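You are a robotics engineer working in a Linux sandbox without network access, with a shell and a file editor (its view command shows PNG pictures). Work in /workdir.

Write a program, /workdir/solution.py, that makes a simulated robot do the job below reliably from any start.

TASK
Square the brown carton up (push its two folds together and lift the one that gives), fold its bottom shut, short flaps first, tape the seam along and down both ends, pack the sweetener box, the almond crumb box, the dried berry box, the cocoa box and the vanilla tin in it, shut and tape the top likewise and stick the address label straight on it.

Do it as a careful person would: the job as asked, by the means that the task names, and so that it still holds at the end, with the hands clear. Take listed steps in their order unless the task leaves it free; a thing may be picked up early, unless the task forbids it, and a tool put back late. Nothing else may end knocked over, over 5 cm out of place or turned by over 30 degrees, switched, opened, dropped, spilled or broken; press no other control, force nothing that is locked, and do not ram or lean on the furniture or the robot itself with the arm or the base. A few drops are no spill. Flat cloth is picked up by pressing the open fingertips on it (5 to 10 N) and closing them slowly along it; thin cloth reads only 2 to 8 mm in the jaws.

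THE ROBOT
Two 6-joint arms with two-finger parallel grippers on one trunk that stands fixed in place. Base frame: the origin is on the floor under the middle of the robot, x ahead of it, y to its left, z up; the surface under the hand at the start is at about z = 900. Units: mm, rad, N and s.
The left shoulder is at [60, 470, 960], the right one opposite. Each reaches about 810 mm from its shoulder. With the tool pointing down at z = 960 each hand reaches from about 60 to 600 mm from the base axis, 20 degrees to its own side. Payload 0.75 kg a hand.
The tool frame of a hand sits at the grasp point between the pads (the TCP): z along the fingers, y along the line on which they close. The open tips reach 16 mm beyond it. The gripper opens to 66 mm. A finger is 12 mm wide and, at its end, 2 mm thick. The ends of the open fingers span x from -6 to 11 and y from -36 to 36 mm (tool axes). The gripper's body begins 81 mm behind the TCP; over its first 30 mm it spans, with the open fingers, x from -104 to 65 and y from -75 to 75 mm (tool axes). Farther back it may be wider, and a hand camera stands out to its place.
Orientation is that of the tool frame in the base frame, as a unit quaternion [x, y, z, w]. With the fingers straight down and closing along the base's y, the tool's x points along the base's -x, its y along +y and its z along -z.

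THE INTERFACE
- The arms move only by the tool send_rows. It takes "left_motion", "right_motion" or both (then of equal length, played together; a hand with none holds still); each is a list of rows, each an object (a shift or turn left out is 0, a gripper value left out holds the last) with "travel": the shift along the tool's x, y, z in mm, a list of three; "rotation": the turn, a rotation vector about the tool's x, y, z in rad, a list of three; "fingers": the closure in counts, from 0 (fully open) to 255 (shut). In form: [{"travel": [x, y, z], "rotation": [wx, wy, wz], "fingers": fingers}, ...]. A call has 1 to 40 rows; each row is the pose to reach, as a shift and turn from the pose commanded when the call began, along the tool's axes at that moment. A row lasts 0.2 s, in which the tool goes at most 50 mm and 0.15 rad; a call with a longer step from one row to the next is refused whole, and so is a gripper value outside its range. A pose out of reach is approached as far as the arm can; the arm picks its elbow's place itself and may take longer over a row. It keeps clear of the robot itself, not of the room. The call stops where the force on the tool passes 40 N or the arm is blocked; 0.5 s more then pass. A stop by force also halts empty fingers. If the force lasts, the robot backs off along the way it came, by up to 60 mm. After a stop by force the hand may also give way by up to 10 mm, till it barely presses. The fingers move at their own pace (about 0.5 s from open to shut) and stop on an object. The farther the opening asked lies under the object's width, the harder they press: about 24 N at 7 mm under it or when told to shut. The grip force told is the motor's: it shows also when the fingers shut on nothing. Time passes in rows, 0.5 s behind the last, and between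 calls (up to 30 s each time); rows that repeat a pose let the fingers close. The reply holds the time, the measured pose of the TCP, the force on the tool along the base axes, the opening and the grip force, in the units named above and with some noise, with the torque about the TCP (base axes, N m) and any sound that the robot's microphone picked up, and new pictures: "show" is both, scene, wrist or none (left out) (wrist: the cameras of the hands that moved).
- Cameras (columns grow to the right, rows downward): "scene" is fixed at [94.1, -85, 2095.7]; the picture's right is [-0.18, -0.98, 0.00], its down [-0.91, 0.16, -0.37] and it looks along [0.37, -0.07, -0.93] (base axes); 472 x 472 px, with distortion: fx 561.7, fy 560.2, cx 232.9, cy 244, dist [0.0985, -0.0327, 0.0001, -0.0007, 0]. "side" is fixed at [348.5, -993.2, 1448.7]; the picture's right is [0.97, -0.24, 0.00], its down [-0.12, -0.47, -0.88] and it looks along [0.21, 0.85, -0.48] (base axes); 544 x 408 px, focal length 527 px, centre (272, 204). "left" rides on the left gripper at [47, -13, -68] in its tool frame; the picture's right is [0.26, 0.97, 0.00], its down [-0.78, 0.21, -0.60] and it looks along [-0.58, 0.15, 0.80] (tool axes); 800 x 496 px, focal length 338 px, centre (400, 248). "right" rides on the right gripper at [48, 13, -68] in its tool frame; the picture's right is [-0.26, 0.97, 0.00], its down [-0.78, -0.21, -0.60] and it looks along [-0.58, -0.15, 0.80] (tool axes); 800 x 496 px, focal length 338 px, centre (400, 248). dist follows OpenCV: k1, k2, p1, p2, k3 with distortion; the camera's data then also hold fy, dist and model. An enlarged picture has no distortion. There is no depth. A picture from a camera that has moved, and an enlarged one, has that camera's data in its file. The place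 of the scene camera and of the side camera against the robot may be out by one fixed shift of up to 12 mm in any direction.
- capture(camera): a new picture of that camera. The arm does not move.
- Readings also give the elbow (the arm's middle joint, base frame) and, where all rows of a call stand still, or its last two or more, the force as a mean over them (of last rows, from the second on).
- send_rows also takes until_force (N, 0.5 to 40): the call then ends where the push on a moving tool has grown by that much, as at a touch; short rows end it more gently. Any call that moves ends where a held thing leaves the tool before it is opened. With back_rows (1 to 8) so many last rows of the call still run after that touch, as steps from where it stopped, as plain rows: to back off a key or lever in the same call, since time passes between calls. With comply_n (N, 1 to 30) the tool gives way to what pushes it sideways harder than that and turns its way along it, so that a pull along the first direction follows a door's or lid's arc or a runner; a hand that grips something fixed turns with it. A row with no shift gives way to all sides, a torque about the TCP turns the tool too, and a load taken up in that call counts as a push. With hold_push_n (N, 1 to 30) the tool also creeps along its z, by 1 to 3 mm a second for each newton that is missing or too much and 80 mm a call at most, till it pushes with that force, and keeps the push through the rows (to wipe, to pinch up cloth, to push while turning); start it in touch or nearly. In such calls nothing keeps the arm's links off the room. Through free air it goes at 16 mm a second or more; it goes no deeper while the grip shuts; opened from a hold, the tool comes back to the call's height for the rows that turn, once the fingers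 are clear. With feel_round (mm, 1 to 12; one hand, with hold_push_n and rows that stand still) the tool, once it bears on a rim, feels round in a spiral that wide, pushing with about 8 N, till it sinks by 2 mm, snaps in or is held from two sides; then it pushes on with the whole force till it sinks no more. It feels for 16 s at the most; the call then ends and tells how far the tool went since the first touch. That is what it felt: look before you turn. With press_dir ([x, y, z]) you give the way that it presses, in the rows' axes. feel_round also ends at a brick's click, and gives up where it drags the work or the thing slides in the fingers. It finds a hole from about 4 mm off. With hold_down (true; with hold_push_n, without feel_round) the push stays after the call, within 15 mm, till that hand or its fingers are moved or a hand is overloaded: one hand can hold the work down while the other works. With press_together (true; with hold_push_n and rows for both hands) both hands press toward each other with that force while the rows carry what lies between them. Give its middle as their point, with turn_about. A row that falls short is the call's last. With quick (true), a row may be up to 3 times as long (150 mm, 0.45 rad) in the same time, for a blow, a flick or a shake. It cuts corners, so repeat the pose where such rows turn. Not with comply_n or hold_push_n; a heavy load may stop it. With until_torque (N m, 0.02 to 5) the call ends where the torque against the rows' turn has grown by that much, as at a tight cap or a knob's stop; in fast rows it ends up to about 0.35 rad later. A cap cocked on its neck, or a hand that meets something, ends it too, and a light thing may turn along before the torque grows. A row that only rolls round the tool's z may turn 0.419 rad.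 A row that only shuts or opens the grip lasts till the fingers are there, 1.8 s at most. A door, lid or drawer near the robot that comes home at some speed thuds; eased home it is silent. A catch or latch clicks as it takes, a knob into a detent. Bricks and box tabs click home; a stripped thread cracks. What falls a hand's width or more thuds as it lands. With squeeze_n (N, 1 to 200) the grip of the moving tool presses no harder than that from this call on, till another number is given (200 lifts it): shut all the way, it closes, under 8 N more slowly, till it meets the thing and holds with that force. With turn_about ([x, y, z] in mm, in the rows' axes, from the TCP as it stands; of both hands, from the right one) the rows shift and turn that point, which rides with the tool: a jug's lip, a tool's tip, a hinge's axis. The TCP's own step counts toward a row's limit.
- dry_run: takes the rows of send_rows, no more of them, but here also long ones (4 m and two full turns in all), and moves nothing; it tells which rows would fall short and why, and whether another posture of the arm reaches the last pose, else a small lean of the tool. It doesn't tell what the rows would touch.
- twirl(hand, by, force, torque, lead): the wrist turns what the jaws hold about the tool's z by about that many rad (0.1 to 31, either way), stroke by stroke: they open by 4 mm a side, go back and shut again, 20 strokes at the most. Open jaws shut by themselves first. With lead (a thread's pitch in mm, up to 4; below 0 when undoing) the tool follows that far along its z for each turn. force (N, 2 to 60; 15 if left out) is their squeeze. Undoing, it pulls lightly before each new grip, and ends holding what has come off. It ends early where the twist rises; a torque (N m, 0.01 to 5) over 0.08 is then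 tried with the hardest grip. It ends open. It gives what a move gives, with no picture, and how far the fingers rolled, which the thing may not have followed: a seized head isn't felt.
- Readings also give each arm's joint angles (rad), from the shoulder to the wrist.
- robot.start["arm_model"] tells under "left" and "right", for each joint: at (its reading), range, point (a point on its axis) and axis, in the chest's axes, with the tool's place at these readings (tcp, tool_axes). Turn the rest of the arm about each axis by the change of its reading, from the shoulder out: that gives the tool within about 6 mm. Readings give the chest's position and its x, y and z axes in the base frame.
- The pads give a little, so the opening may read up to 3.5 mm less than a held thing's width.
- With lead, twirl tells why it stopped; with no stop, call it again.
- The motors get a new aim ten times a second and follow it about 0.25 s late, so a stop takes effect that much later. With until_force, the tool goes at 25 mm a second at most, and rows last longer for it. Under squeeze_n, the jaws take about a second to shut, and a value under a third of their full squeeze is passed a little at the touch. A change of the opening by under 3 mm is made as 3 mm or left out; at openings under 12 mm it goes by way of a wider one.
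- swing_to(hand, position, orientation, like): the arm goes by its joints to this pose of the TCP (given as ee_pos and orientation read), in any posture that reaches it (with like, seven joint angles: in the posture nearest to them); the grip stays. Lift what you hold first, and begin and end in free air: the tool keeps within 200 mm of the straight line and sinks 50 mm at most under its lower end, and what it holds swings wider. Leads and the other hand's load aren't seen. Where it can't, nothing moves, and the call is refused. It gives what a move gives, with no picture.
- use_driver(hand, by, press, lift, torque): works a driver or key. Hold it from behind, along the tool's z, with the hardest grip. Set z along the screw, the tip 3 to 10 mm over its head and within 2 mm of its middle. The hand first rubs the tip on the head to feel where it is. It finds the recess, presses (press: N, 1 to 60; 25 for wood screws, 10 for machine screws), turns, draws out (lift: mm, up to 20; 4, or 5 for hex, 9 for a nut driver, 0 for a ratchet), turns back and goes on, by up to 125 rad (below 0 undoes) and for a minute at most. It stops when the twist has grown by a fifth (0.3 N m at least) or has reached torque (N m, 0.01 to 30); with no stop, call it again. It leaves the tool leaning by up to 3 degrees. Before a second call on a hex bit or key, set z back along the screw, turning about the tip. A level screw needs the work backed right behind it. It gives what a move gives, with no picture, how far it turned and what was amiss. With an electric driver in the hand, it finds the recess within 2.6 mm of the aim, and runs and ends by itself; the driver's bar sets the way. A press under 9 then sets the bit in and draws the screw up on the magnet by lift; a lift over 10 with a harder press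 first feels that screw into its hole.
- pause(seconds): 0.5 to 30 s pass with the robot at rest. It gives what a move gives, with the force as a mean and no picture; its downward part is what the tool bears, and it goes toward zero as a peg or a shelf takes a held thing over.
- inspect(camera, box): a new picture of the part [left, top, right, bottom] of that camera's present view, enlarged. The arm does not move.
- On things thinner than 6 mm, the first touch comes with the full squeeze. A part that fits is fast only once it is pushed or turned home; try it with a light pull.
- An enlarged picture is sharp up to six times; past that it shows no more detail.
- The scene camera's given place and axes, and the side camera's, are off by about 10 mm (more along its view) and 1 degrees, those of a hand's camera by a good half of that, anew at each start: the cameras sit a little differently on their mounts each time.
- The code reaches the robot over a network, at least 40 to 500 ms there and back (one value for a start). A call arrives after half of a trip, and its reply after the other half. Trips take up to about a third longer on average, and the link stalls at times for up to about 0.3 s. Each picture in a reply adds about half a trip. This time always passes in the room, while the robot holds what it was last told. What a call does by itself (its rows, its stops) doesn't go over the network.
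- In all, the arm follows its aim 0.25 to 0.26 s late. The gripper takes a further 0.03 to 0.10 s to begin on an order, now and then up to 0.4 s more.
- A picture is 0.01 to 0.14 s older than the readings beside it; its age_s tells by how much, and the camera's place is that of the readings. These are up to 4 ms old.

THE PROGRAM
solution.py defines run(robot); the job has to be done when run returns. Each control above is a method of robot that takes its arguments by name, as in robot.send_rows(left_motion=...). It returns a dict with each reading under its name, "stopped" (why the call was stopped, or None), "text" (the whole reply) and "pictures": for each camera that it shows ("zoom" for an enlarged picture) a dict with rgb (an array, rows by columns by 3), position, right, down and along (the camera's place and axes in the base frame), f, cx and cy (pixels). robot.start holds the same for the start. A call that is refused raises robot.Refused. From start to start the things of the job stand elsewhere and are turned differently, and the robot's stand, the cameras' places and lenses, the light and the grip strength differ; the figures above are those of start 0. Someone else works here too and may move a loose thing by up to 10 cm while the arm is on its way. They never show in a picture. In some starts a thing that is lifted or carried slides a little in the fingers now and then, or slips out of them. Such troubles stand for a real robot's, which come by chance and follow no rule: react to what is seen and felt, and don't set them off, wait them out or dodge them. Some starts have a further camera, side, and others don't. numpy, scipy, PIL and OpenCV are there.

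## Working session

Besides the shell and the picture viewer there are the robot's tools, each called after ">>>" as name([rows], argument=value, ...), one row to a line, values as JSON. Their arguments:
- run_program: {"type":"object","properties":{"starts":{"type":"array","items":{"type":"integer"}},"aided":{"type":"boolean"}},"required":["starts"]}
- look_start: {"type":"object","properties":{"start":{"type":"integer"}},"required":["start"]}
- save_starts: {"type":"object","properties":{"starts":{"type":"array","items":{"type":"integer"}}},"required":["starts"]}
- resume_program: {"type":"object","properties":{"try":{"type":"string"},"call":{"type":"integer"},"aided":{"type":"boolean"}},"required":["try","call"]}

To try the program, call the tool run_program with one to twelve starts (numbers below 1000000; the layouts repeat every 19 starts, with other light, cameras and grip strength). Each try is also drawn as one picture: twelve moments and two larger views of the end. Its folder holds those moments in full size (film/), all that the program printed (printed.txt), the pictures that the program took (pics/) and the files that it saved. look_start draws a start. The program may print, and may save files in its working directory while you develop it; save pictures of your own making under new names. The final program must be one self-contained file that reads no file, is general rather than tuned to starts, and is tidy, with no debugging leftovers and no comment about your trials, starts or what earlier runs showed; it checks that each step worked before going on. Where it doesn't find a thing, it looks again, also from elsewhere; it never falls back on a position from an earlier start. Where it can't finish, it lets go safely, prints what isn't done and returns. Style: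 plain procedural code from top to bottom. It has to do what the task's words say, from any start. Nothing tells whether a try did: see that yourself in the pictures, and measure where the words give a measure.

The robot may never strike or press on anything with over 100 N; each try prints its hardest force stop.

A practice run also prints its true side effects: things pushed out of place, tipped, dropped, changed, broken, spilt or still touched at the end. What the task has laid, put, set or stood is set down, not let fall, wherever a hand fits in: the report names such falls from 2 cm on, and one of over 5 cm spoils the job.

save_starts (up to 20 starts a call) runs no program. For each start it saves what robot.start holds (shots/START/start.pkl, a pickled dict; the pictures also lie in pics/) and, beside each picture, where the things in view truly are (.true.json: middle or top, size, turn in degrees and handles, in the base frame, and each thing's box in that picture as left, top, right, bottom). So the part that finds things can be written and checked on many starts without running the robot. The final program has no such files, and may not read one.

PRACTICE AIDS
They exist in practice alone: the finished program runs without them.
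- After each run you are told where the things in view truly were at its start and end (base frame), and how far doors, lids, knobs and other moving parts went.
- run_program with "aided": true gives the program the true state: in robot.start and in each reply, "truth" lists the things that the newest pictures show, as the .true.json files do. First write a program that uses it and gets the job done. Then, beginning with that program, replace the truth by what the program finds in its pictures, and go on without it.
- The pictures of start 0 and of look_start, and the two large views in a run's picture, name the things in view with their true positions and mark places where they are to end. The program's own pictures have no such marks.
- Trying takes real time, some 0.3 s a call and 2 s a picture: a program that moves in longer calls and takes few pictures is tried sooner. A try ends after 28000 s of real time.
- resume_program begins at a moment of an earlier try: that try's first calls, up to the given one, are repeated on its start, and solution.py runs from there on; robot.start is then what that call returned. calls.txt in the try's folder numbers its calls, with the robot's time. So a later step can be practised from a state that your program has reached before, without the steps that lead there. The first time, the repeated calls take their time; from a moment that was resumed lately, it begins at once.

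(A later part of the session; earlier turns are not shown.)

```bash
cd /workdir; ls; wc -l src/* dev/*.py; cat src/a_base.py
```

```text
dev
mont.py
pics
runs
shots
show_truth.py
solution.py
src
start0
  408 src/a_base.py
   66 src/b_world.py
  373 src/d_steps.py
    4 dev/c16.py
    7 dev/cams.py
   56 dev/devlib.py
   66 dev/dry.py
   13 dev/e1.py
   13 dev/e10.py
   13 dev/e11.py
   21 dev/e12.py
    7 dev/e13.py
    4 dev/e14.py
   17 dev/e15.py
    9 dev/e16.py
   13 dev/e17.py
   13 dev/e18.py
   21 dev/e19.py
   16 dev/e2.py
   13 dev/e20.py
   19 dev/e21.py
   13 dev/e22.py
   11 dev/e23.py
   18 dev/e3.py
   12 dev/e4.py
   33 dev/e5.py
   29 dev/e6.py
   20 dev/e7.py
   23 dev/e8.py
   21 dev/e9.py
   15 dev/fit_k.py
   22 dev/fit_sag.py
   31 dev/g0.py
   50 dev/g1.py
   15 dev/hm.py
   12 dev/k1.py
  240 dev/lib.py
  147 dev/lib0.py
   10 dev/mk.py
   17 dev/orth2.py
   16 dev/ortho.py
   10 dev/r1.py
   28 dev/sim.py
   32 dev/truth.py
    7 dev/x1.py
 2004 total
"""Makes up the brown carton, packs it, tapes it and labels it.

Units are mm, degrees and seconds; joint angles are in rad.
A frame is (origin, axes). The carton's frame has its origin on the table under the
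carton's middle, and the axes: across (away from the robot), along (to the left), up.
A hand's pose is (point between the fingertips, tool axes[, opening of the jaws[, force that it exerts]]).
"""
import itertools
import re

import cv2
import numpy as np
from scipy.optimize import least_squares
from scipy.spatial.transform import Rotation

S = {}  # the robot, its last readings and what is known of the scene


class Failed(Exception):
    """A step could not be done."""


# ---------------------------------------------------------------- geometry

def vec(*a):
    return np.array(a if len(a) > 1 else a[0], float)


X, Y, UP = np.eye(3)
norm = np.linalg.norm


def unit(v):
    return v / norm(v)


def sin(deg):
    return np.sin(np.radians(deg))


def cos(deg):
    return np.cos(np.radians(deg))


def rx(deg):
    c, s = cos(deg), sin(deg)
    return vec([1, 0, 0], [0, c, -s], [0, s, c])


def ry(deg):
    c, s = cos(deg), sin(deg)
    return vec([c, 0, s], [0, 1, 0], [-s, 0, c])


def rz(deg):
    c, s = cos(deg), sin(deg)
    return vec([c, -s, 0], [s, c, 0], [0, 0, 1])


def rot(v):
    return Rotation.from_rotvec(v).as_matrix()


def rotvec(R):
    return Rotation.from_matrix(R).as_rotvec()


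def heading(v):
    return np.degrees(np.arctan2(v[1], v[0]))


def wrap(deg, period=360):
    return (deg + period / 2) % period - period / 2


def aim(azimuth, dip, roll=0):
    """Tool axes for fingers that point that way; at roll 0 the jaws close level."""
    return rz(azimuth) @ ry(90 + dip) @ rz(roll)


def at(frame, *local):
    return frame[0] + frame[1] @ vec(*local)


def local(frame, p):
    return (p - frame[0]) @ frame[1]


# ---------------------------------------------------------------- the arms

SHOULDER = {'left': vec(60, 470, 960), 'right': vec(60, -470, 960)}
MIRROR = {'left': -1, 'right': 1}
UPPER_ARM, FOREARM, HAND, ELBOW_OFFSET = 305.94, 300.0, 216.0, 0.1974
TIP = 16.0       # fingertips beyond the TCP
REACH = 595.0    # shoulder to wrist
OPEN = 66.0
Q_LOW = vec(-3.02, -1.78, 0.06, -3.02, 0.03, -3.02)
Q_HIGH = vec(3.02, 1.19, 3.07, 3.02, 2.17, 3.02)
FRICTION = vec(.0045, .008, .008, .0024, .003, .005)  # how far each joint trails its command
STIFFNESS = vec(75, 180, 180, 68, 45, 23) * 1000      # N mm a rad
NO_FORCE = np.zeros(3)


def forward(hand, q):
    """Fingertips, tool axes, elbow and wrist for six joint angles."""
    d, m = np.degrees(q), MIRROR[hand]
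    base = rz(m * d[0])
    fore = base @ ry(d[1] + d[2])
    R = fore @ rz(m * d[3]) @ ry(d[4]) @ rz(m * d[5])
    elbow = SHOULDER[hand] + base @ ry(np.degrees(q[1] + ELBOW_OFFSET))[:, 2] * UPPER_ARM
    wrist = elbow + fore[:, 2] * FOREARM
    return wrist + R[:, 2] * HAND, R, elbow, wrist


def inverse(hand, p, R):
    """Joint angles for a pose, or None."""
    d, m = p - R[:, 2] * HAND - SHOULDER[hand], MIRROR[hand]
    far = norm(d)
    if not 60 < far < UPPER_ARM + FOREARM - 1:
        return None
    turn, lean = np.arctan2(d[1], d[0]), np.arccos(d[2] / far)
    a = np.arccos((UPPER_ARM**2 + far**2 - FOREARM**2) / (2 * UPPER_ARM * far))
    b = np.arccos((FOREARM**2 + far**2 - UPPER_ARM**2) / (2 * FOREARM * far))
    M = (rz(np.degrees(turn)) @ ry(np.degrees(lean + b))).T @ R
    q = vec(m * turn, lean - a - ELBOW_OFFSET, a + b + ELBOW_OFFSET,
            m * np.arctan2(M[1, 2], M[0, 2]), np.arccos(np.clip(M[2, 2], -1, 1)),
            m * np.arctan2(M[2, 1], -M[2, 0]))
    return q if (q > Q_LOW).all() and (q < Q_HIGH).all() else None


def stretch(hand, p, R):
    return norm(p - R[:, 2] * HAND - SHOULDER[hand])


def reachable(hand, p, R, *_):
    return stretch(hand, p, R) <= REACH and inverse(hand, p, R) is not None


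def within_reach(hand, p, R):
    """The tool axes, leaned about the fingertips as far as the arm's length demands."""
    if stretch(hand, p, R) <= REACH:
        return R
    d = p - SHOULDER[hand]
    allowed = np.arccos(np.clip((d @ d + HAND**2 - REACH**2) / (2 * HAND * norm(d)), -1, 1))
    return rot(unit(np.cross(R[:, 2], d)) * (np.arccos(R[:, 2] @ unit(d)) - allowed)) @ R


def sag(hand, q):
    """How far the joints give under the arm's own weight."""
    _, R, elbow, wrist = forward(hand, q)
    out = vec(np.cos(q[0]), MIRROR[hand] * np.sin(q[0]), 0)
    upper, fore = (elbow - SHOULDER[hand]) @ out / 300, (wrist - elbow) @ out / 300
    tool, moment = R[:, 2] @ out, np.cross(UP, R[:, 2])
    pitch_axis = R @ rz(-MIRROR[hand] * np.degrees(q[5]))[:, 1]
    return vec(0, .0164 * upper + .0097 * fore + .0047 * tool, .011 * fore - .002 * tool,
               .015 * MIRROR[hand] * moment @ unit(wrist - elbow), .005 * moment @ pitch_axis, 0)


def give(hand, q, force, lever):
    """How far the joints give when a point of the tool exerts a force."""
    def point(angles):
        tip, R = forward(hand, angles)[:2]
        return tip + R @ lever

    if not force.any():
        return 0
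    return vec([(point(q + step) - point(q)) @ force for step in np.eye(6) * 1e-4]) / 1e-4 / STIFFNESS


# ---------------------------------------------------------------- clearance

def hand_points(hand, opening):
    """Points on the hand's surface (x, y, z from the fingertips, radius) in tool axes."""
    points = []
    for side in (-1, 1):
        for back in (0, 12, 24, 36, 52, 68):
            wide, thick = 6 + .34 * back, 2 + .36 * back
            points += [(x, side * (opening / 2 + y), -back, 0)
                       for x in (-wide, 0, wide) for y in (0, thick)]
    points += [(x, y, z, 0) for x in (-22, 22) for y in range(-75, 76, 15) for z in (-94, -124)]
    points += [(x, y, z, 0) for x in (-104, -80, -55) for y in (-22, 0, 22) for z in (-114, -156)]
    points += [(55, 15 * MIRROR[hand], -92, 16), (35, 15 * MIRROR[hand], -102, 8)]
    return vec(points + [(0, 0, z, 35) for z in (-151, -181, -216)])


def block(centre, axes, size):
    return vec(centre), axes, vec(size) / 2


def distance(points, thing):
    centre, axes, half = thing
    d = np.abs((points[:, :3] - centre) @ axes) - half
    return (norm(np.maximum(d, 0), axis=1) + np.minimum(d.max(1), 0) - points[:, 3]).min()


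def clearance(hand, p, R, opening, things):
    """The least distance between the hand in that pose and some blocks."""
    points = hand_points(hand, opening)
    points[:, :3] = p + points[:, :3] @ R.T
    return min((distance(points, t) for t in things), default=99.)


# ---------------------------------------------------------------- motion

def note(reply):
    """Keeps the readings of a reply, and what was heard."""
    S['calls'] += 1  #D
    S['read'].update(reply)
    S['heard'] += [word.strip() for word in (reply.get('heard') or '').split(',') if word]
    dev_note(reply)  #D
    return reply


def where(hand):
    R = Rotation.from_quat(S['read'][hand + '_orientation']).as_matrix()
    return vec(S['read'][hand + '_ee_pos']) + R[:, 2] * TIP, R


def width(hand):
    return S['read'][hand + '_grip_width']


def goal(hand):
    return S[hand]['goal']


def lag(hand):
    """From where the fingertips are told to be to where they are."""
    return where(hand)[0] - goal(hand)[0]


def restart_arm(hand):
    """Takes a free arm's state from its readings."""
    q = np.delete(vec(S['read'][hand + '_joint angles']), 2)
    arm = S.setdefault(hand, {'goal': (None, None, width(hand)), 'lever': np.zeros(3)})
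    arm.update(goal=(*where(hand), arm['goal'][2], NO_FORCE), sent=forward(hand, q - sag(hand, q))[:2],
               q=q, slack=np.zeros(6), trim=np.zeros(6))


def in_full(pose, last):
    """A pose with the last opening and with no force, unless it gives them."""
    return (*pose, *(last[2], NO_FORCE)[len(pose) - 2:])


def between(a, b, t):
    """The pose at the share t of the way from a to b."""
    return (a[0] + (b[0] - a[0]) * t, a[1] @ rot(rotvec(a[1].T @ b[1]) * t),
            *(u + (v - u) * t for u, v in zip(a[2:], b[2:])))


def rows_needed(a, b, speed, spin):
    turn = np.degrees(norm(rotvec(a[1].T @ b[1])))
    harder = norm(b[3] - a[3]) if len(a) > 3 else 0
    return max(1, int(np.ceil(max(norm(b[0] - a[0]) / speed, turn / spin, harder / 1.5) - 1e-6)))


def commands(hand, path, keep_trim):
    """What to tell the arm so that it follows the path despite sag, friction and the force that it exerts."""
    arm, out = dict(S[hand]), []
    for pose in path:
        p, R, opening, force = in_full(pose, arm['goal'])
        if not keep_trim:
            moved = norm(p - arm['goal'][0]) / 200 + norm(rotvec(R.T @ arm['goal'][1]))
            arm['trim'] = arm['trim'] * np.exp(-moved)
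        R = within_reach(hand, p, R)
        aimed = p + arm['trim'][:3]
        q = inverse(hand, aimed, within_reach(hand, aimed, rot(arm['trim'][3:]) @ R))
        if q is None or np.abs(q - arm['q']).max() > 1.2:
            dev_reach(hand, p, R, q, arm['q'])  #D
            raise Failed(f'the {hand} hand cannot reach {p.round()}')
        arm['slack'] = np.clip(arm['slack'] + 2 * (q - arm['q']) / FRICTION, -1, 1)
        arm['q'], arm['goal'] = q, (p, R, opening, force)
        told = q - sag(hand, q) + FRICTION * arm['slack'] + give(hand, q, force, arm['lever'])
        out.append((*forward(hand, told)[:2], opening))
    return out, arm


def row(start, pose):
    tcp, tcp0 = pose[0] - pose[1][:, 2] * TIP, start[0] - start[1][:, 2] * TIP
    return {'travel': ((tcp - tcp0) @ start[1]).tolist(),
            'rotation': rotvec(start[1].T @ pose[1]).tolist(),
            'fingers': int(round(255 * (1 - np.clip(pose[2] / OPEN, 0, 1))))}


def play(paths, keep_trim=False, stops=1):
    """Runs equally long lists of poses, one for each moving hand. It goes on after so many stops."""
    planned = {h: commands(h, path, keep_trim) for h, path in paths.items()}
    dev_path(paths)  #D
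    poses, places = {h: [(*S[h]['sent'], planned[h][0][0][2])] for h in paths}, []
    for place, step in enumerate(zip(*(planned[h][0] for h in paths))):
        n = max(rows_needed(poses[h][-1], pose, 46, 8.4) for h, pose in zip(paths, step))
        places += [place] * n
        for h, pose in zip(paths, step):
            last = poses[h][-1]
            poses[h] += [between(last, pose, k / n) for k in range(1, n + 1)]
    done, size = 0, int(np.ceil(len(places) / np.ceil(len(places) / 40)))
    while done < len(places):
        end = min(len(places), done + size)
        for h in paths:
            for k in range(done + 1, end + 1):
                if norm(rotvec(poses[h][done][1].T @ poses[h][k][1])) > 2.8:
                    end = min(end, k - 1)
        motion = {h + '_motion': [row(poses[h][done], pose) for pose in poses[h][done + 1:end + 1]]
                  for h in paths}
        for h in paths:
            S[h] = {**planned[h][1], 'sent': poses[h][end][:2]}
        reply = note(S['robot'].send_rows(**motion))
        if reply.get('stopped'):
            found = re.search(r'row (\d+)', reply['stopped'])
            place = places[min(done + int(found[1]), end) - 1 if found else done]
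            return go_on({h: path[place:] for h, path in paths.items()}, reply['stopped'], keep_trim, stops)
        if 'out of reach' in reply['text']:
            for h in paths:
                restart_arm(h)
            raise Failed('a pose was out of reach')
        done = end


def go_on(rest, why, keep_trim, stops):
    """Plays the rest of a motion after a stop, at which both hands' commands fell back to their readings."""
    length = len(next(iter(rest.values())))
    paths = {h: rest.get(h, [goal(h)] * length) for h in SHOULDER}
    for h in SHOULDER:
        trim = S[h]['trim']
        restart_arm(h)
        S[h].update(sent=where(h), trim=trim)
    slipped = 'left the tool' in why
    if not (slipped or stops):
        raise Failed('the arm was stopped')
    for h in SHOULDER:
        first = in_full(paths[h][0], goal(h))
        paths[h] = [between(goal(h), first, k / 5) for k in range(1, 5)] + paths[h]
    play(paths, keep_trim, stops - (not slipped))


def move(speed=30, spin=7, keep_trim=False, **ways):
    """Moves hands together through a pose or a list of poses, at mm and degrees a row."""
    ways = {h: way if isinstance(way, list) else [way] for h, way in ways.items()}
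    paths, last = {h: [] for h in ways}, {h: goal(h) for h in ways}
    for i in range(max(map(len, ways.values()))):
        to = {h: in_full(way[min(i, len(way) - 1)], last[h]) for h, way in ways.items()}
        n = max(rows_needed(last[h], to[h], speed, spin) for h in ways)
        for h in ways:
            paths[h] += [between(last[h], to[h], k / n) for k in range(1, n + 1)]
        last = to
    play(paths, keep_trim)


def shifted(hand, offset):
    return goal(hand)[0] + offset, *goal(hand)[1:3]


def jaws(hand, opening):
    """Opens or shuts the jaws and gives the width that they come to."""
    p, R, _, force = goal(hand)
    play({hand: [(p, R, opening, force)]}, True)
    return width(hand)


def wait(seconds):
    note(S['robot'].pause(seconds=seconds))


def settle(*hands, within=1.2):
    """Trims the commands until free hands are where they are told to be."""
    for _ in range(3):
        off = [h for h in hands if within < norm(lag(h)) < 15]
        if not off:
            return
        for h in off:
            error = np.concatenate([lag(h), rotvec(where(h)[1] @ goal(h)[1].T)])
            S[h]['trim'] = S[h]['trim'] - 0.8 * error
        play({h: [goal(h)] for h in off}, True)


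def lower_until_stopped(hand, most, step=5):
    """Lowers a hand until it stays behind its command, and gives its fingertips' height."""
    for _ in range(int(np.ceil(most / step))):
        move(speed=step, keep_trim=True, **{hand: shifted(hand, -step * UP)})
        if lag(hand)[2] > 4.5:
            return where(hand)[0][2]
    raise Failed(f'the {hand} hand met nothing below it')


def press_down(hand, newtons):
    """Presses on what is just under the fingertips, and gives their height."""
    for _ in range(3):
        p, R, opening, force = goal(hand)
        move(speed=6, keep_trim=True, **{hand: (p + UP * lag(hand)[2] * force.any(), R, opening, -newtons * UP)})
        if abs(lag(hand)[2]) < 4:
            break
    return where(hand)[0][2]


def joint_path(hand, pose):
    """Poses on the way to one far off, with the joints turning evenly."""
    p, R, opening, _ = in_full(pose, goal(hand))
    q0, q1 = S[hand]['q'], inverse(hand, p, within_reach(hand, p, R))
    if q1 is None:
        dev_reach(hand, p, R, q1, q0)  #D
        raise Failed(f'the {hand} hand cannot reach {p.round()}')
    n = int(np.abs(q1 - q0).max() / 0.15) + 2
    return [(*forward(hand, q0 + (q1 - q0) * k / n)[:2], opening) for k in range(1, n + 1)]


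def swing(speed=44, **poses):
    """Brings hands to far poses through free air."""
    move(speed=speed, spin=8.2, **{h: joint_path(h, pose) for h, pose in poses.items()})
```

```bash
cd /workdir; cat src/b_world.py src/d_steps.py
```

```text
# ---------------------------------------------------------------- the things

TABLE = 900.0
HALF_LENGTH, HALF_WIDTH, WALL, FLAP, CARD = 105.0, 72.5, 96.0, 72.0, 3.0
LID = {'bottom': 171.0, 'top': 101.0}   # height of that end of the carton while it is up
LONG_HINGE, SHORT_HINGE = -1.5, -5.5    # the hinges' heights against that
FLOOR = 7.0
FLAT_REACH = WALL / 2 + FLAP            # from the flat carton's middle line to its flaps' edges
FLAT_HALF = HALF_LENGTH + HALF_WIDTH    # from its folds to its middle

# Length, width and height of each item, and its place in the carton (across, along).
ITEMS = {'sweetener box': (vec(85, 48, 36), (33, -48)),
         'almond crumb box': (vec(85, 48, 36), (33, 48)),
         'dried berry box': (vec(62, 42, 34), (-35, -61)),
         'cocoa box': (vec(62, 42, 34), (-35, 61)),
         'vanilla tin': (vec(43, 43, 40), (-35, 0))}
BOARD = vec(300, 320, 14)
LABEL = vec(114, 76)
LABEL_HEIGHT = 89.0

# The tape gun's frame: x from the handle to the roller, z along the roller.
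ROLL, ROLL_RADIUS = vec(37, 9, 0), 54.0
ROLLER, ROLLER_RADIUS = vec(141.5, -50.4, 0), 12.0
HANDLE = vec(-42, -18.6, -21)
GUN_HEIGHT = 29.0


def flat_frame(x, y, azimuth, z=TABLE):
    return vec(x, y, z), rz(azimuth)


def standing(frame, size, *offset):
    """A block that stands on a frame's origin, or at an offset from it."""
    return block(at(frame, *(offset or (0, 0, 0))) + UP * size[2] / 2, frame[1], size)


def on_flap(half, hinge, angle, radius, outside=0):
    """Distance from the carton's middle, and height, of a point of a flap bent inward."""
    return (half - radius * sin(angle) + outside * cos(angle),
            hinge + radius * cos(angle) + outside * sin(angle))


def carton_blocks(end, short, long):
    """The carton's walls, and its upper flaps at these angles."""
    frame, blocks = S['carton'], []
    for turn, half, length, hinge, angle in ((0, HALF_WIDTH, HALF_LENGTH, LONG_HINGE, long),
                                             (90, HALF_LENGTH, HALF_WIDTH, SHORT_HINGE, short)):
        for axes in (frame[1] @ rz(turn), frame[1] @ rz(turn + 180)):
            top = LID[end] + hinge
            out, up = on_flap(half, top, angle, FLAP / 2)
            blocks += [standing((frame[0], axes), (CARD, 2 * length, top), half, 0, 0),
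                       block(at((frame[0], axes), out, 0, up), axes @ ry(-angle), (CARD, 2 * length, FLAP))]
    return blocks


def surroundings(but=None):
    """The table, the things behind the board and the things of the job beside the carton, as blocks."""
    behind = vec(S['board'][0][0] + BOARD[0] / 2 + 25, 0, TABLE), ry(30)
    return [block((S['edge'] + 500, 0, TABLE - 50), np.eye(3), (1000, 3000, 100)),
            block(at(behind, 50, 0, 150), behind[1], (100, 3000, 400)),
            standing(S['board'], BOARD),
            standing(S['label'], (150, 124, LABEL_HEIGHT), 15, 0, -LABEL_HEIGHT),
            standing(S['gun'], (307, 125, 2 * GUN_HEIGHT), 0, 0, -GUN_HEIGHT),
            *(standing(S[name], size) for name, (size, _) in ITEMS.items() if name != but)]


# ---------------------------------------------------------------- helpers for the steps

PARK = {'left': (vec(200, 560, 1150), aim(30, 80)), 'right': (vec(200, -560, 1150), aim(-30, 80))}


def require(ok, trouble):
    if not ok:
        raise Failed(trouble)


def holds(hand, size):
    return size - 4.5 < width(hand) < size + 3 and width(hand) > 1


def park(*hands):
    swing(**{h: PARK[h] for h in hands})


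def back_off(hand, by, rise=0):
    """The pose that much farther back along the fingers, and higher."""
    return shifted(hand, -by * goal(hand)[1][:, 2] + rise * UP)


def moved_with(pose, old, new):
    """The pose of a hand that takes the frame old to new."""
    turn = new[1] @ old[1].T
    return new[0] + turn @ (pose[0] - old[0]), turn @ pose[1]


def plan_places():
    """Where the carton is squared and where it stands: right of the board, clear of the gun."""
    x = max(S['board'][0][0], 470)
    board_edge = S['board'][0][1] - BOARD[1] / 2
    gun_edge = S['gun'][0][1] + 63
    S['prying'] = max(455, S['edge'] + 165), min(board_edge - 18, -60)
    S['squaring'] = flat_frame(x - 20, min(board_edge - 62, 10), 0)
    S['creasing'] = flat_frame(x - 20, min(board_edge - 125, (board_edge + gun_edge) / 2 + 90), 0)
    centre = vec(x - 85, min(board_edge - 135, -170), TABLE)
    S['bench'] = centre, rz(heading(centre - SHOULDER['right']))


# ---------------------------------------------------------------- squaring the carton up

LIP, SLOT = 228.0, 185.0   # from the left fold: where the upper flap overhangs the lower, and where it is held
SKEW = -7                 # the right hand's turn in the plane of the flap that it holds


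def at_flap(flat, along, depth, height, skew):
    """The open right hand with its lower fingertip that far in from the flat carton's near edge."""
    R = flat[1] @ aim(0, 32, -90) @ ry(skew)
    return at(flat, depth - FLAT_REACH, -along, height) - R[:, 1] * OPEN / 2, R, OPEN


def left_tip_at(points, azimuths):
    """The shut left hand with its fingertips at the first of some low points that leaves it room."""
    things, tilts = surroundings()[1:], [aim(*a) for a in itertools.product(azimuths, (58, 52, 47, 43), (0, 30, -30))]
    for point in points:
        rooms = [(clearance('left', point, R, 0, things), R) for R in tilts
                 if stretch('left', point + 15 * UP, R) < REACH - 2]
        room, R = max(rooms, key=lambda r: min(r[0], 16) - r[1][2, 2], default=(0, None))
        if room > 8:
            return point, R, 0


def prying_way(flat, skew, table=0):
    """Along the table to the lower flap's edge, up over it, and in under the upper flap."""
    return [at_flap(flat, along, depth, table + height, turn) for along, depth, height, turn in (
        (LIP, -18, 4, skew), (LIP, -13, 1, skew), (LIP, 10, 1, skew), (LIP, 11, 4, skew), (LIP, 14, 7, skew),
        (LIP - 8, 21, 8, skew), (SLOT, 34, 10, SKEW))]


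def plan_prying(flat):
    """The left hand's pose on the flat carton and the right hand's skew, if both hands get there."""
    def easy(p, R, _):
        q = inverse('right', p, R)
        return q is not None and q[4] > .25 and -2.6 < q[3] < 0 and stretch('right', p, R) > 190

    press = left_tip_at([at(flat, across, -along, 9) for along in (85, 70, 55, 42) for across in (-35, -85)],
                        range(-80, -29, 10))
    for skew in (-8, 0, 10, 20):
        if (press and at(flat, -18 - FLAT_REACH, -LIP, 0)[0] > S['edge'] + 8
                and all(easy(*pose) for pose in prying_way(flat, skew) + [at_flap(flat, LIP, -18, 110, skew)])):
            return press, skew


def touch_down(point):
    """Sets the shut right fingers down at a point, and gives their height there."""
    R = aim(heading(point - SHOULDER['right']), 82)
    swing(right=(point + 110 * UP, R, 0))
    move(speed=25, right=(point + 16 * UP, R))
    settle('right')
    return lower_until_stopped('right', 35)


def turn_flat(flat):
    """Turns the flat carton straight by a push on one end of a long edge, where there is room for that."""
    middle, angle, pushes = at(flat, 0, -FLAT_HALF, 0), -4 - heading(flat[1][:, 0]), []
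    for side, offset in itertools.product((1, -1), (155, 130, 105)):
        arm = flat[1] @ vec(-side * (FLAT_REACH + 7), -side * np.sign(angle) * offset, 0)
        travel = side * flat[1][:, 0] * np.radians(abs(angle)) * 115**2 / offset
        way = [middle + t * rz(t * angle / 2) @ travel + rz(t * angle) @ arm for t in np.linspace(0, 1, 5)]
        way.insert(0, way[0] - 16 * unit(travel))
        poses = [(p + 5 * UP, aim(heading(p - SHOULDER['right']), 82), 0) for p in way]
        if way[0][0] > S['edge'] + 10 and all(
                reachable('right', *p) and clearance('right', *p, surroundings()[1:]) > 14 for p in poses):
            pushes.append((abs((middle + travel)[0] - S['prying'][0]), way, middle + travel))
    if not pushes:
        return None
    _, way, middle = min(pushes, key=lambda push: push[0])
    print('shove', way[0], way[-1], angle)  #D
    height = touch_down(way[0]) + 3 - TABLE
    R = goal('right')[1]
    move(speed=9, right=[(p + height * UP, R) for p in way])
    move(speed=25, right=[(way[-1] + 8 * unit(way[0] - way[1]) + up * UP, R) for up in (14, 130)])
    return middle + FLAT_HALF * rz(-4)[:, 1], rz(-4)


def beside_board(flat, x):
    """The flat carton with its middle at x, and as near to the board as it fits."""
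    y = S['prying'][1] - FLAT_REACH * abs(flat[1][1, 0])
    return vec(x + FLAT_HALF * flat[1][0, 1], y, TABLE), flat[1]


def drag_flat(flat, target):
    """Presses on the flat carton's middle and slides it along."""
    print('shove drag', flat[0], target[0], heading(flat[1][:, 0]))  #D
    touch_down(at(flat, 0, -FLAT_HALF, 11))
    end = where('right')[0] + target[0] - flat[0]
    for _ in range(3):
        rest = (end - where('right')[0]) * (1, 1, 0)
        if norm(rest) > 3:
            move(speed=10, keep_trim=True, right=shifted('right', rest))
    move(speed=20, right=[(where('right')[0] + up * UP, goal('right')[1]) for up in (5, 120)])
    return target


def pinch_upper_layer():
    """Holds the flat carton down, slides a finger between its layers and takes the upper long flap."""
    expected = None
    for _ in range(8):
        flat = see_flat(expected)
        plan = plan_prying(flat)
        if plan is None:
            target = beside_board(flat, S['prying'][0])
            if abs(heading(flat[1][:, 0]) + 4) < 6 or plan_prying((target[0] - 6 * Y, target[1])):
                expected = drag_flat(flat, target)
            else:
                expected = turn_flat(flat) or drag_flat(flat, beside_board(flat, S['edge'] + 215))
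            park('right')
            continue
        (point, R, _), skew = plan
        swing(left=(point + 120 * UP, R, 0), right=at_flap(flat, LIP, -18, 110, skew))
        move(speed=22, left=(point + 14 * UP, R), right=at_flap(flat, LIP, -18, 18, skew))
        settle('left', 'right')
        move(speed=8, keep_trim=True, left=(point - 42 * UP, R))
        lower_until_stopped('right', 38)
        tip, R = where('right')
        table = (tip + R[:, 1] * OPEN / 2)[2] - TABLE
        rep('left', 'press'); rep('right', 'table %.1f' % table); cart()  #D
        move(speed=4, keep_trim=True, right=prying_way(flat, skew, table))
        rep('right', 'in'); cart()  #D
        shut_slowly('right')
        rep('right', 'pinch'); cart()  #D
        held = holds('right', CARD)
        if not held:
            jaws('right', OPEN)
            move(speed=10, right=[at_flap(flat, LIP, -30, table + 8, skew), at_flap(flat, LIP, -30, 110, skew)])
        move(speed=20, left=[(where('left')[0] + up * UP, goal('left')[1]) for up in (5, 120)])
        if held:
            return see_flat(flat)
        park('left', 'right')
    raise Failed('the upper layer of the flat carton could not be pinched')


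def shut_slowly(hand):
    p, R, opening, _ = goal(hand)
    play({hand: [(p, R, opening * t) for t in np.linspace(1, 0, 8)[1:]]}, True)


def push_folds_together(flat):
    """Holds the left fold back while the upper layer, with the right fold, is pushed up and at it."""
    move(speed=10, spin=2.5, right=moved_with(goal('right'), flat, S['squaring']))
    cart('placed')  #D
    along = S['squaring'][1][:, 1]
    stop = left_tip_at([at(S['squaring'], across, 16, 5) for across in (-35, -55, -75)], (-75, -65, -55))
    require(stop, 'the left hand does not reach the left fold')
    point, R, _ = stop
    swing(left=(point + 110 * UP, R, 0))
    move(speed=20, left=(point + 14 * UP, R))
    settle('left')
    point[2] = lower_until_stopped('left', 35) + 1.5
    move(speed=5, left=(point, R))
    settle('left')
    move(speed=4, keep_trim=True, left=shifted('left', -14 * along))
    rep('left', 'stop'); cart()  #D
    start, R = goal('right')[:2]
    span = 2 * HALF_WIDTH
    move(speed=8, keep_trim=True,
         right=[(start + along * (span * (1 - cos(a)) + 3) + UP * (span * sin(a) - 14), R)
                for a in (10, 20, 30, 45, 60, 75, 85, 94)])
    wait(4)
    rep('right', 'arc'); rep('left'); cart()  #D
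    require(holds('right', CARD), 'the carton slipped from the fingers')
    move(speed=12, right=shifted('right', -60 * along + 25 * UP))
    move(speed=20, left=back_off('left', 30, 130))
    park('left')


def crease_corners():
    """Leans the open tube on its left fold and bends it past square, so that it stays square."""
    def leaning(angle, roll, lift=0):
        span, frame = 2 * HALF_WIDTH, (S['creasing'][0] + (lift + 1) * UP, rx(-roll))
        return (at(frame, -82, -span * cos(angle) - (SLOT - span), span * sin(angle) + 6),
                frame[1] @ aim(0, 10, -90) @ ry(SKEW))

    move(speed=20, spin=5, right=leaning(58, 55, 35))
    cart('leaning')  #D
    move(speed=10, spin=3, right=[leaning(*a) for a in ((58, 55), (75, 45), (95, 30), (115, 15), (130, 5), (142, 3))])
    wait(6)
    rep('right', 'over'); cart()  #D
    move(speed=10, right=[leaning(115, 4), leaning(90, 4, 10), leaning(90, 0, 50)])
    cart('hang')  #D
    require(holds('right', CARD), 'the carton slipped from the fingers')


def stand_bottom_up():
    """Turns the tube's near end up and stands it as near to its place as the arm reaches."""
    centre, axes = S['bench']

    def holding(back, lift, dip):
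        return (at((centre, axes), HALF_WIDTH - back, 72, LID['bottom'] + 33 + lift),
                axes @ aim(0, dip, -90) @ ry(SKEW))

    while not reachable('right', *holding(6, 10, 82)):
        centre = centre - 5 * axes[:, 0]
    p, R = goal('right')[:2]
    high = vec(p[0], (p[1] + holding(0, 0, 0)[0][1]) / 2, 1200)
    move(speed=25, spin=5, right=[(high - 40 * UP, aim(5, 20, -90) @ ry(SKEW)),
                                  (high, aim(20, 50, -90) @ ry(SKEW)), holding(60, 85, 72)])
    cart('up')  #D
    move(speed=8, spin=3, right=[holding(40, 45, 80), holding(15, 22, 82), holding(6, 8, 82)])
    lower_until_stopped('right', 35)
    rep('right', 'stood'); cart()  #D
    move(speed=5, right=(where('right')[0], goal('right')[1]))
    jaws('right', 22)
    move(speed=12, right=back_off('right', 55))
    cart('free')  #D
    S['carton'] = centre, axes
    park('right')


def bring_to_bench(end):
    """Finds the standing carton and, if need be, drags it to its place by its near flap."""
    for _ in range(3):
        S['carton'] = carton = see_carton(end, 0, 0)
        turn = wrap(heading(carton[1][:, 0]) - heading(S['bench'][1][:, 0]))
        if norm(carton[0] - S['bench'][0]) < 16 and abs(turn) < 5:
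            return
        R = carton[1] @ aim(90, 85)
        edge = at(carton, -HALF_WIDTH, 0, LID[end] + FLAP)
        swing(right=(edge + 35 * UP, R, 44))
        settle('right')
        move(speed=12, right=(edge - 22 * UP, R))
        jaws('right', 0)
        if holds('right', CARD):
            move(speed=8, spin=2.5, right=moved_with(goal('right'), carton, S['bench']))
            S['carton'] = S['bench']
        jaws('right', 30)
        move(speed=15, right=shifted('right', 55 * UP))
        park('right')
    raise Failed('the carton could not be brought to its place')


def square_up():
    push_folds_together(pinch_upper_layer())
    crease_corners()
    stand_bottom_up()
    bring_to_bench('bottom')


# ---------------------------------------------------------------- folding flaps

def on_short_flap(end, side, angle, radius, opening=OPEN):
    """The right hand, upright, with its inner fingertip on a short flap and its outer one off the carton."""
    out, up = on_flap(HALF_LENGTH, LID[end] + SHORT_HINGE, angle, radius, 1.5)
    return at(S['carton'], 20, side * (out + opening / 2), up), S['carton'][1] @ aim(0, 80), opening


def squeeze_short_flap(end, side):
    """Squeezes a pressed-in short flap toward its wall: it springs back by two fifths of its bend."""
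    squeeze = [on_short_flap(end, side, 130 + 22 * t, 42, OPEN - 45 * t) for t in np.linspace(0, 1, 8)]
    move(speed=7, right=[on_short_flap(end, side, a, r) for a, r in ((90, 46), (112, 43), (130, 42))])
    cart('130')  #D
    play({'right': squeeze})
    wait(9)
    rep('right', 'squeezed'); cart()  #D
    play({'right': squeeze[::-2] + squeeze[:1]})
    move(speed=15, right=[on_short_flap(end, side, *a) for a in ((105, 42), (80, 42), (35, 100), (20, 108))])
    cart('free')  #D


def push_short_flaps_in(end):
    """Pushes both short flaps in at once, so that the light carton stays where it is."""
    def left(angle, radius, outside=4):
        out, up = on_flap(HALF_LENGTH, LID[end] + SHORT_HINGE, angle, radius, outside)
        return at(S['carton'], 20, out, up), S['carton'][1] @ aim(-90, 37, 90), 0

    def right(angle, radius, outside=0):
        p, R, opening = on_short_flap(end, -1, angle, radius)
        return p - outside * S['carton'][1][:, 1], R, opening

    swing(left=left(0, 110, 70), right=right(0, 110, 30))
    move(speed=20, left=left(0, 54, 22), right=right(0, 54, 24))
    settle('left', 'right')
    cart('ready')  #D
    for angles in ((0, 10, 20), (30, 40, 50), (60, 70, 80)):  #D
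      move(speed=6, left=[left(a, 54 - a / 15) for a in angles], right=[right(a, 54 - a / 15, max(0, 7 - a / 4)) for a in angles])
      cart(angles[-1])  #D
    move(speed=6, left=left(102, 47), right=right(90, 46))
    rep('left', 'in')  #D
    squeeze_short_flap(end, -1)
    move(speed=15, left=[left(80, 47), left(50, 50), left(20, 70, 70)])
    park('left', 'right')


def fold_short_flaps(end):
    push_short_flaps_in(end)
    S['carton'] = see_carton(end, 0, 0)
    swing(right=on_short_flap(end, 1, 35, 110))
    move(speed=20, right=on_short_flap(end, 1, 48, 50))
    settle('right')
    move(speed=7, right=on_short_flap(end, 1, 70, 47))
    squeeze_short_flap(end, 1)
    park('right')
    S['carton'] = see_carton(end, 0, 0)


def straddling(end, across, along, press, yaw=0):
    """The open left hand with its upper fingertip on the carton and its lower one off the left end."""
    R = S['carton'][1] @ aim(-90 - yaw, 35, 90)
    return at(S['carton'], across, along, LID[end] - press) - R[:, 1] * OPEN / 2, R, OPEN


def fold_long_flaps(end, start):
    """Pushes both long flaps shut at once, and leaves the left hand holding them."""
    carton, hinge = S['carton'], LID[end] + LONG_HINGE

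    def near(angle, outside, along=76, radius=56):
        out, up = on_flap(HALF_WIDTH, hinge, angle, radius, outside)
        return at(carton, -out, along, up), carton[1] @ aim(0, 45), 0

    def far(angle, outside, along=76):
        out, up = on_flap(HALF_WIDTH, hinge, angle, 56, outside)
        return straddling(end, out, along, LID[end] - up, 28)

    ready = {'left': far(start, 30), 'right': near(start, 30)}
    swing(left=(ready['left'][0] + carton[1] @ vec(20, 50, 70), *ready['left'][1:]),
          right=(ready['right'][0] + carton[1] @ vec(-30, -20, 50), *ready['right'][1:]))
    move(speed=20, **ready)
    settle('left', 'right')
    angles = np.linspace(start, 90, 10)
    move(speed=7, left=[far(a, 7 - max(a, 0) / 9) for a in angles], right=[near(a, 7 - max(a, 0) / 15) for a in angles])
    rep('left', 'shut'); rep('right'); cart()  #D
    move(speed=6, keep_trim=True, left=straddling(end, 14, 76, 22, 28), right=near(90, -8, 40, 46))
    wait(6)
    rep('left', 'held'); rep('right'); cart()  #D
    move(speed=5, spin=3, keep_trim=True, left=[straddling(end, 6, 74, 26, 14), straddling(end, 0, 68, 30)])
    rep('left', 'seam'); cart()  #D
    move(speed=12, right=[near(80, 15, 40, 46), near(45, 60, 20)])
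    rep('left', 'alone'); cart()  #D
    park('right')
```

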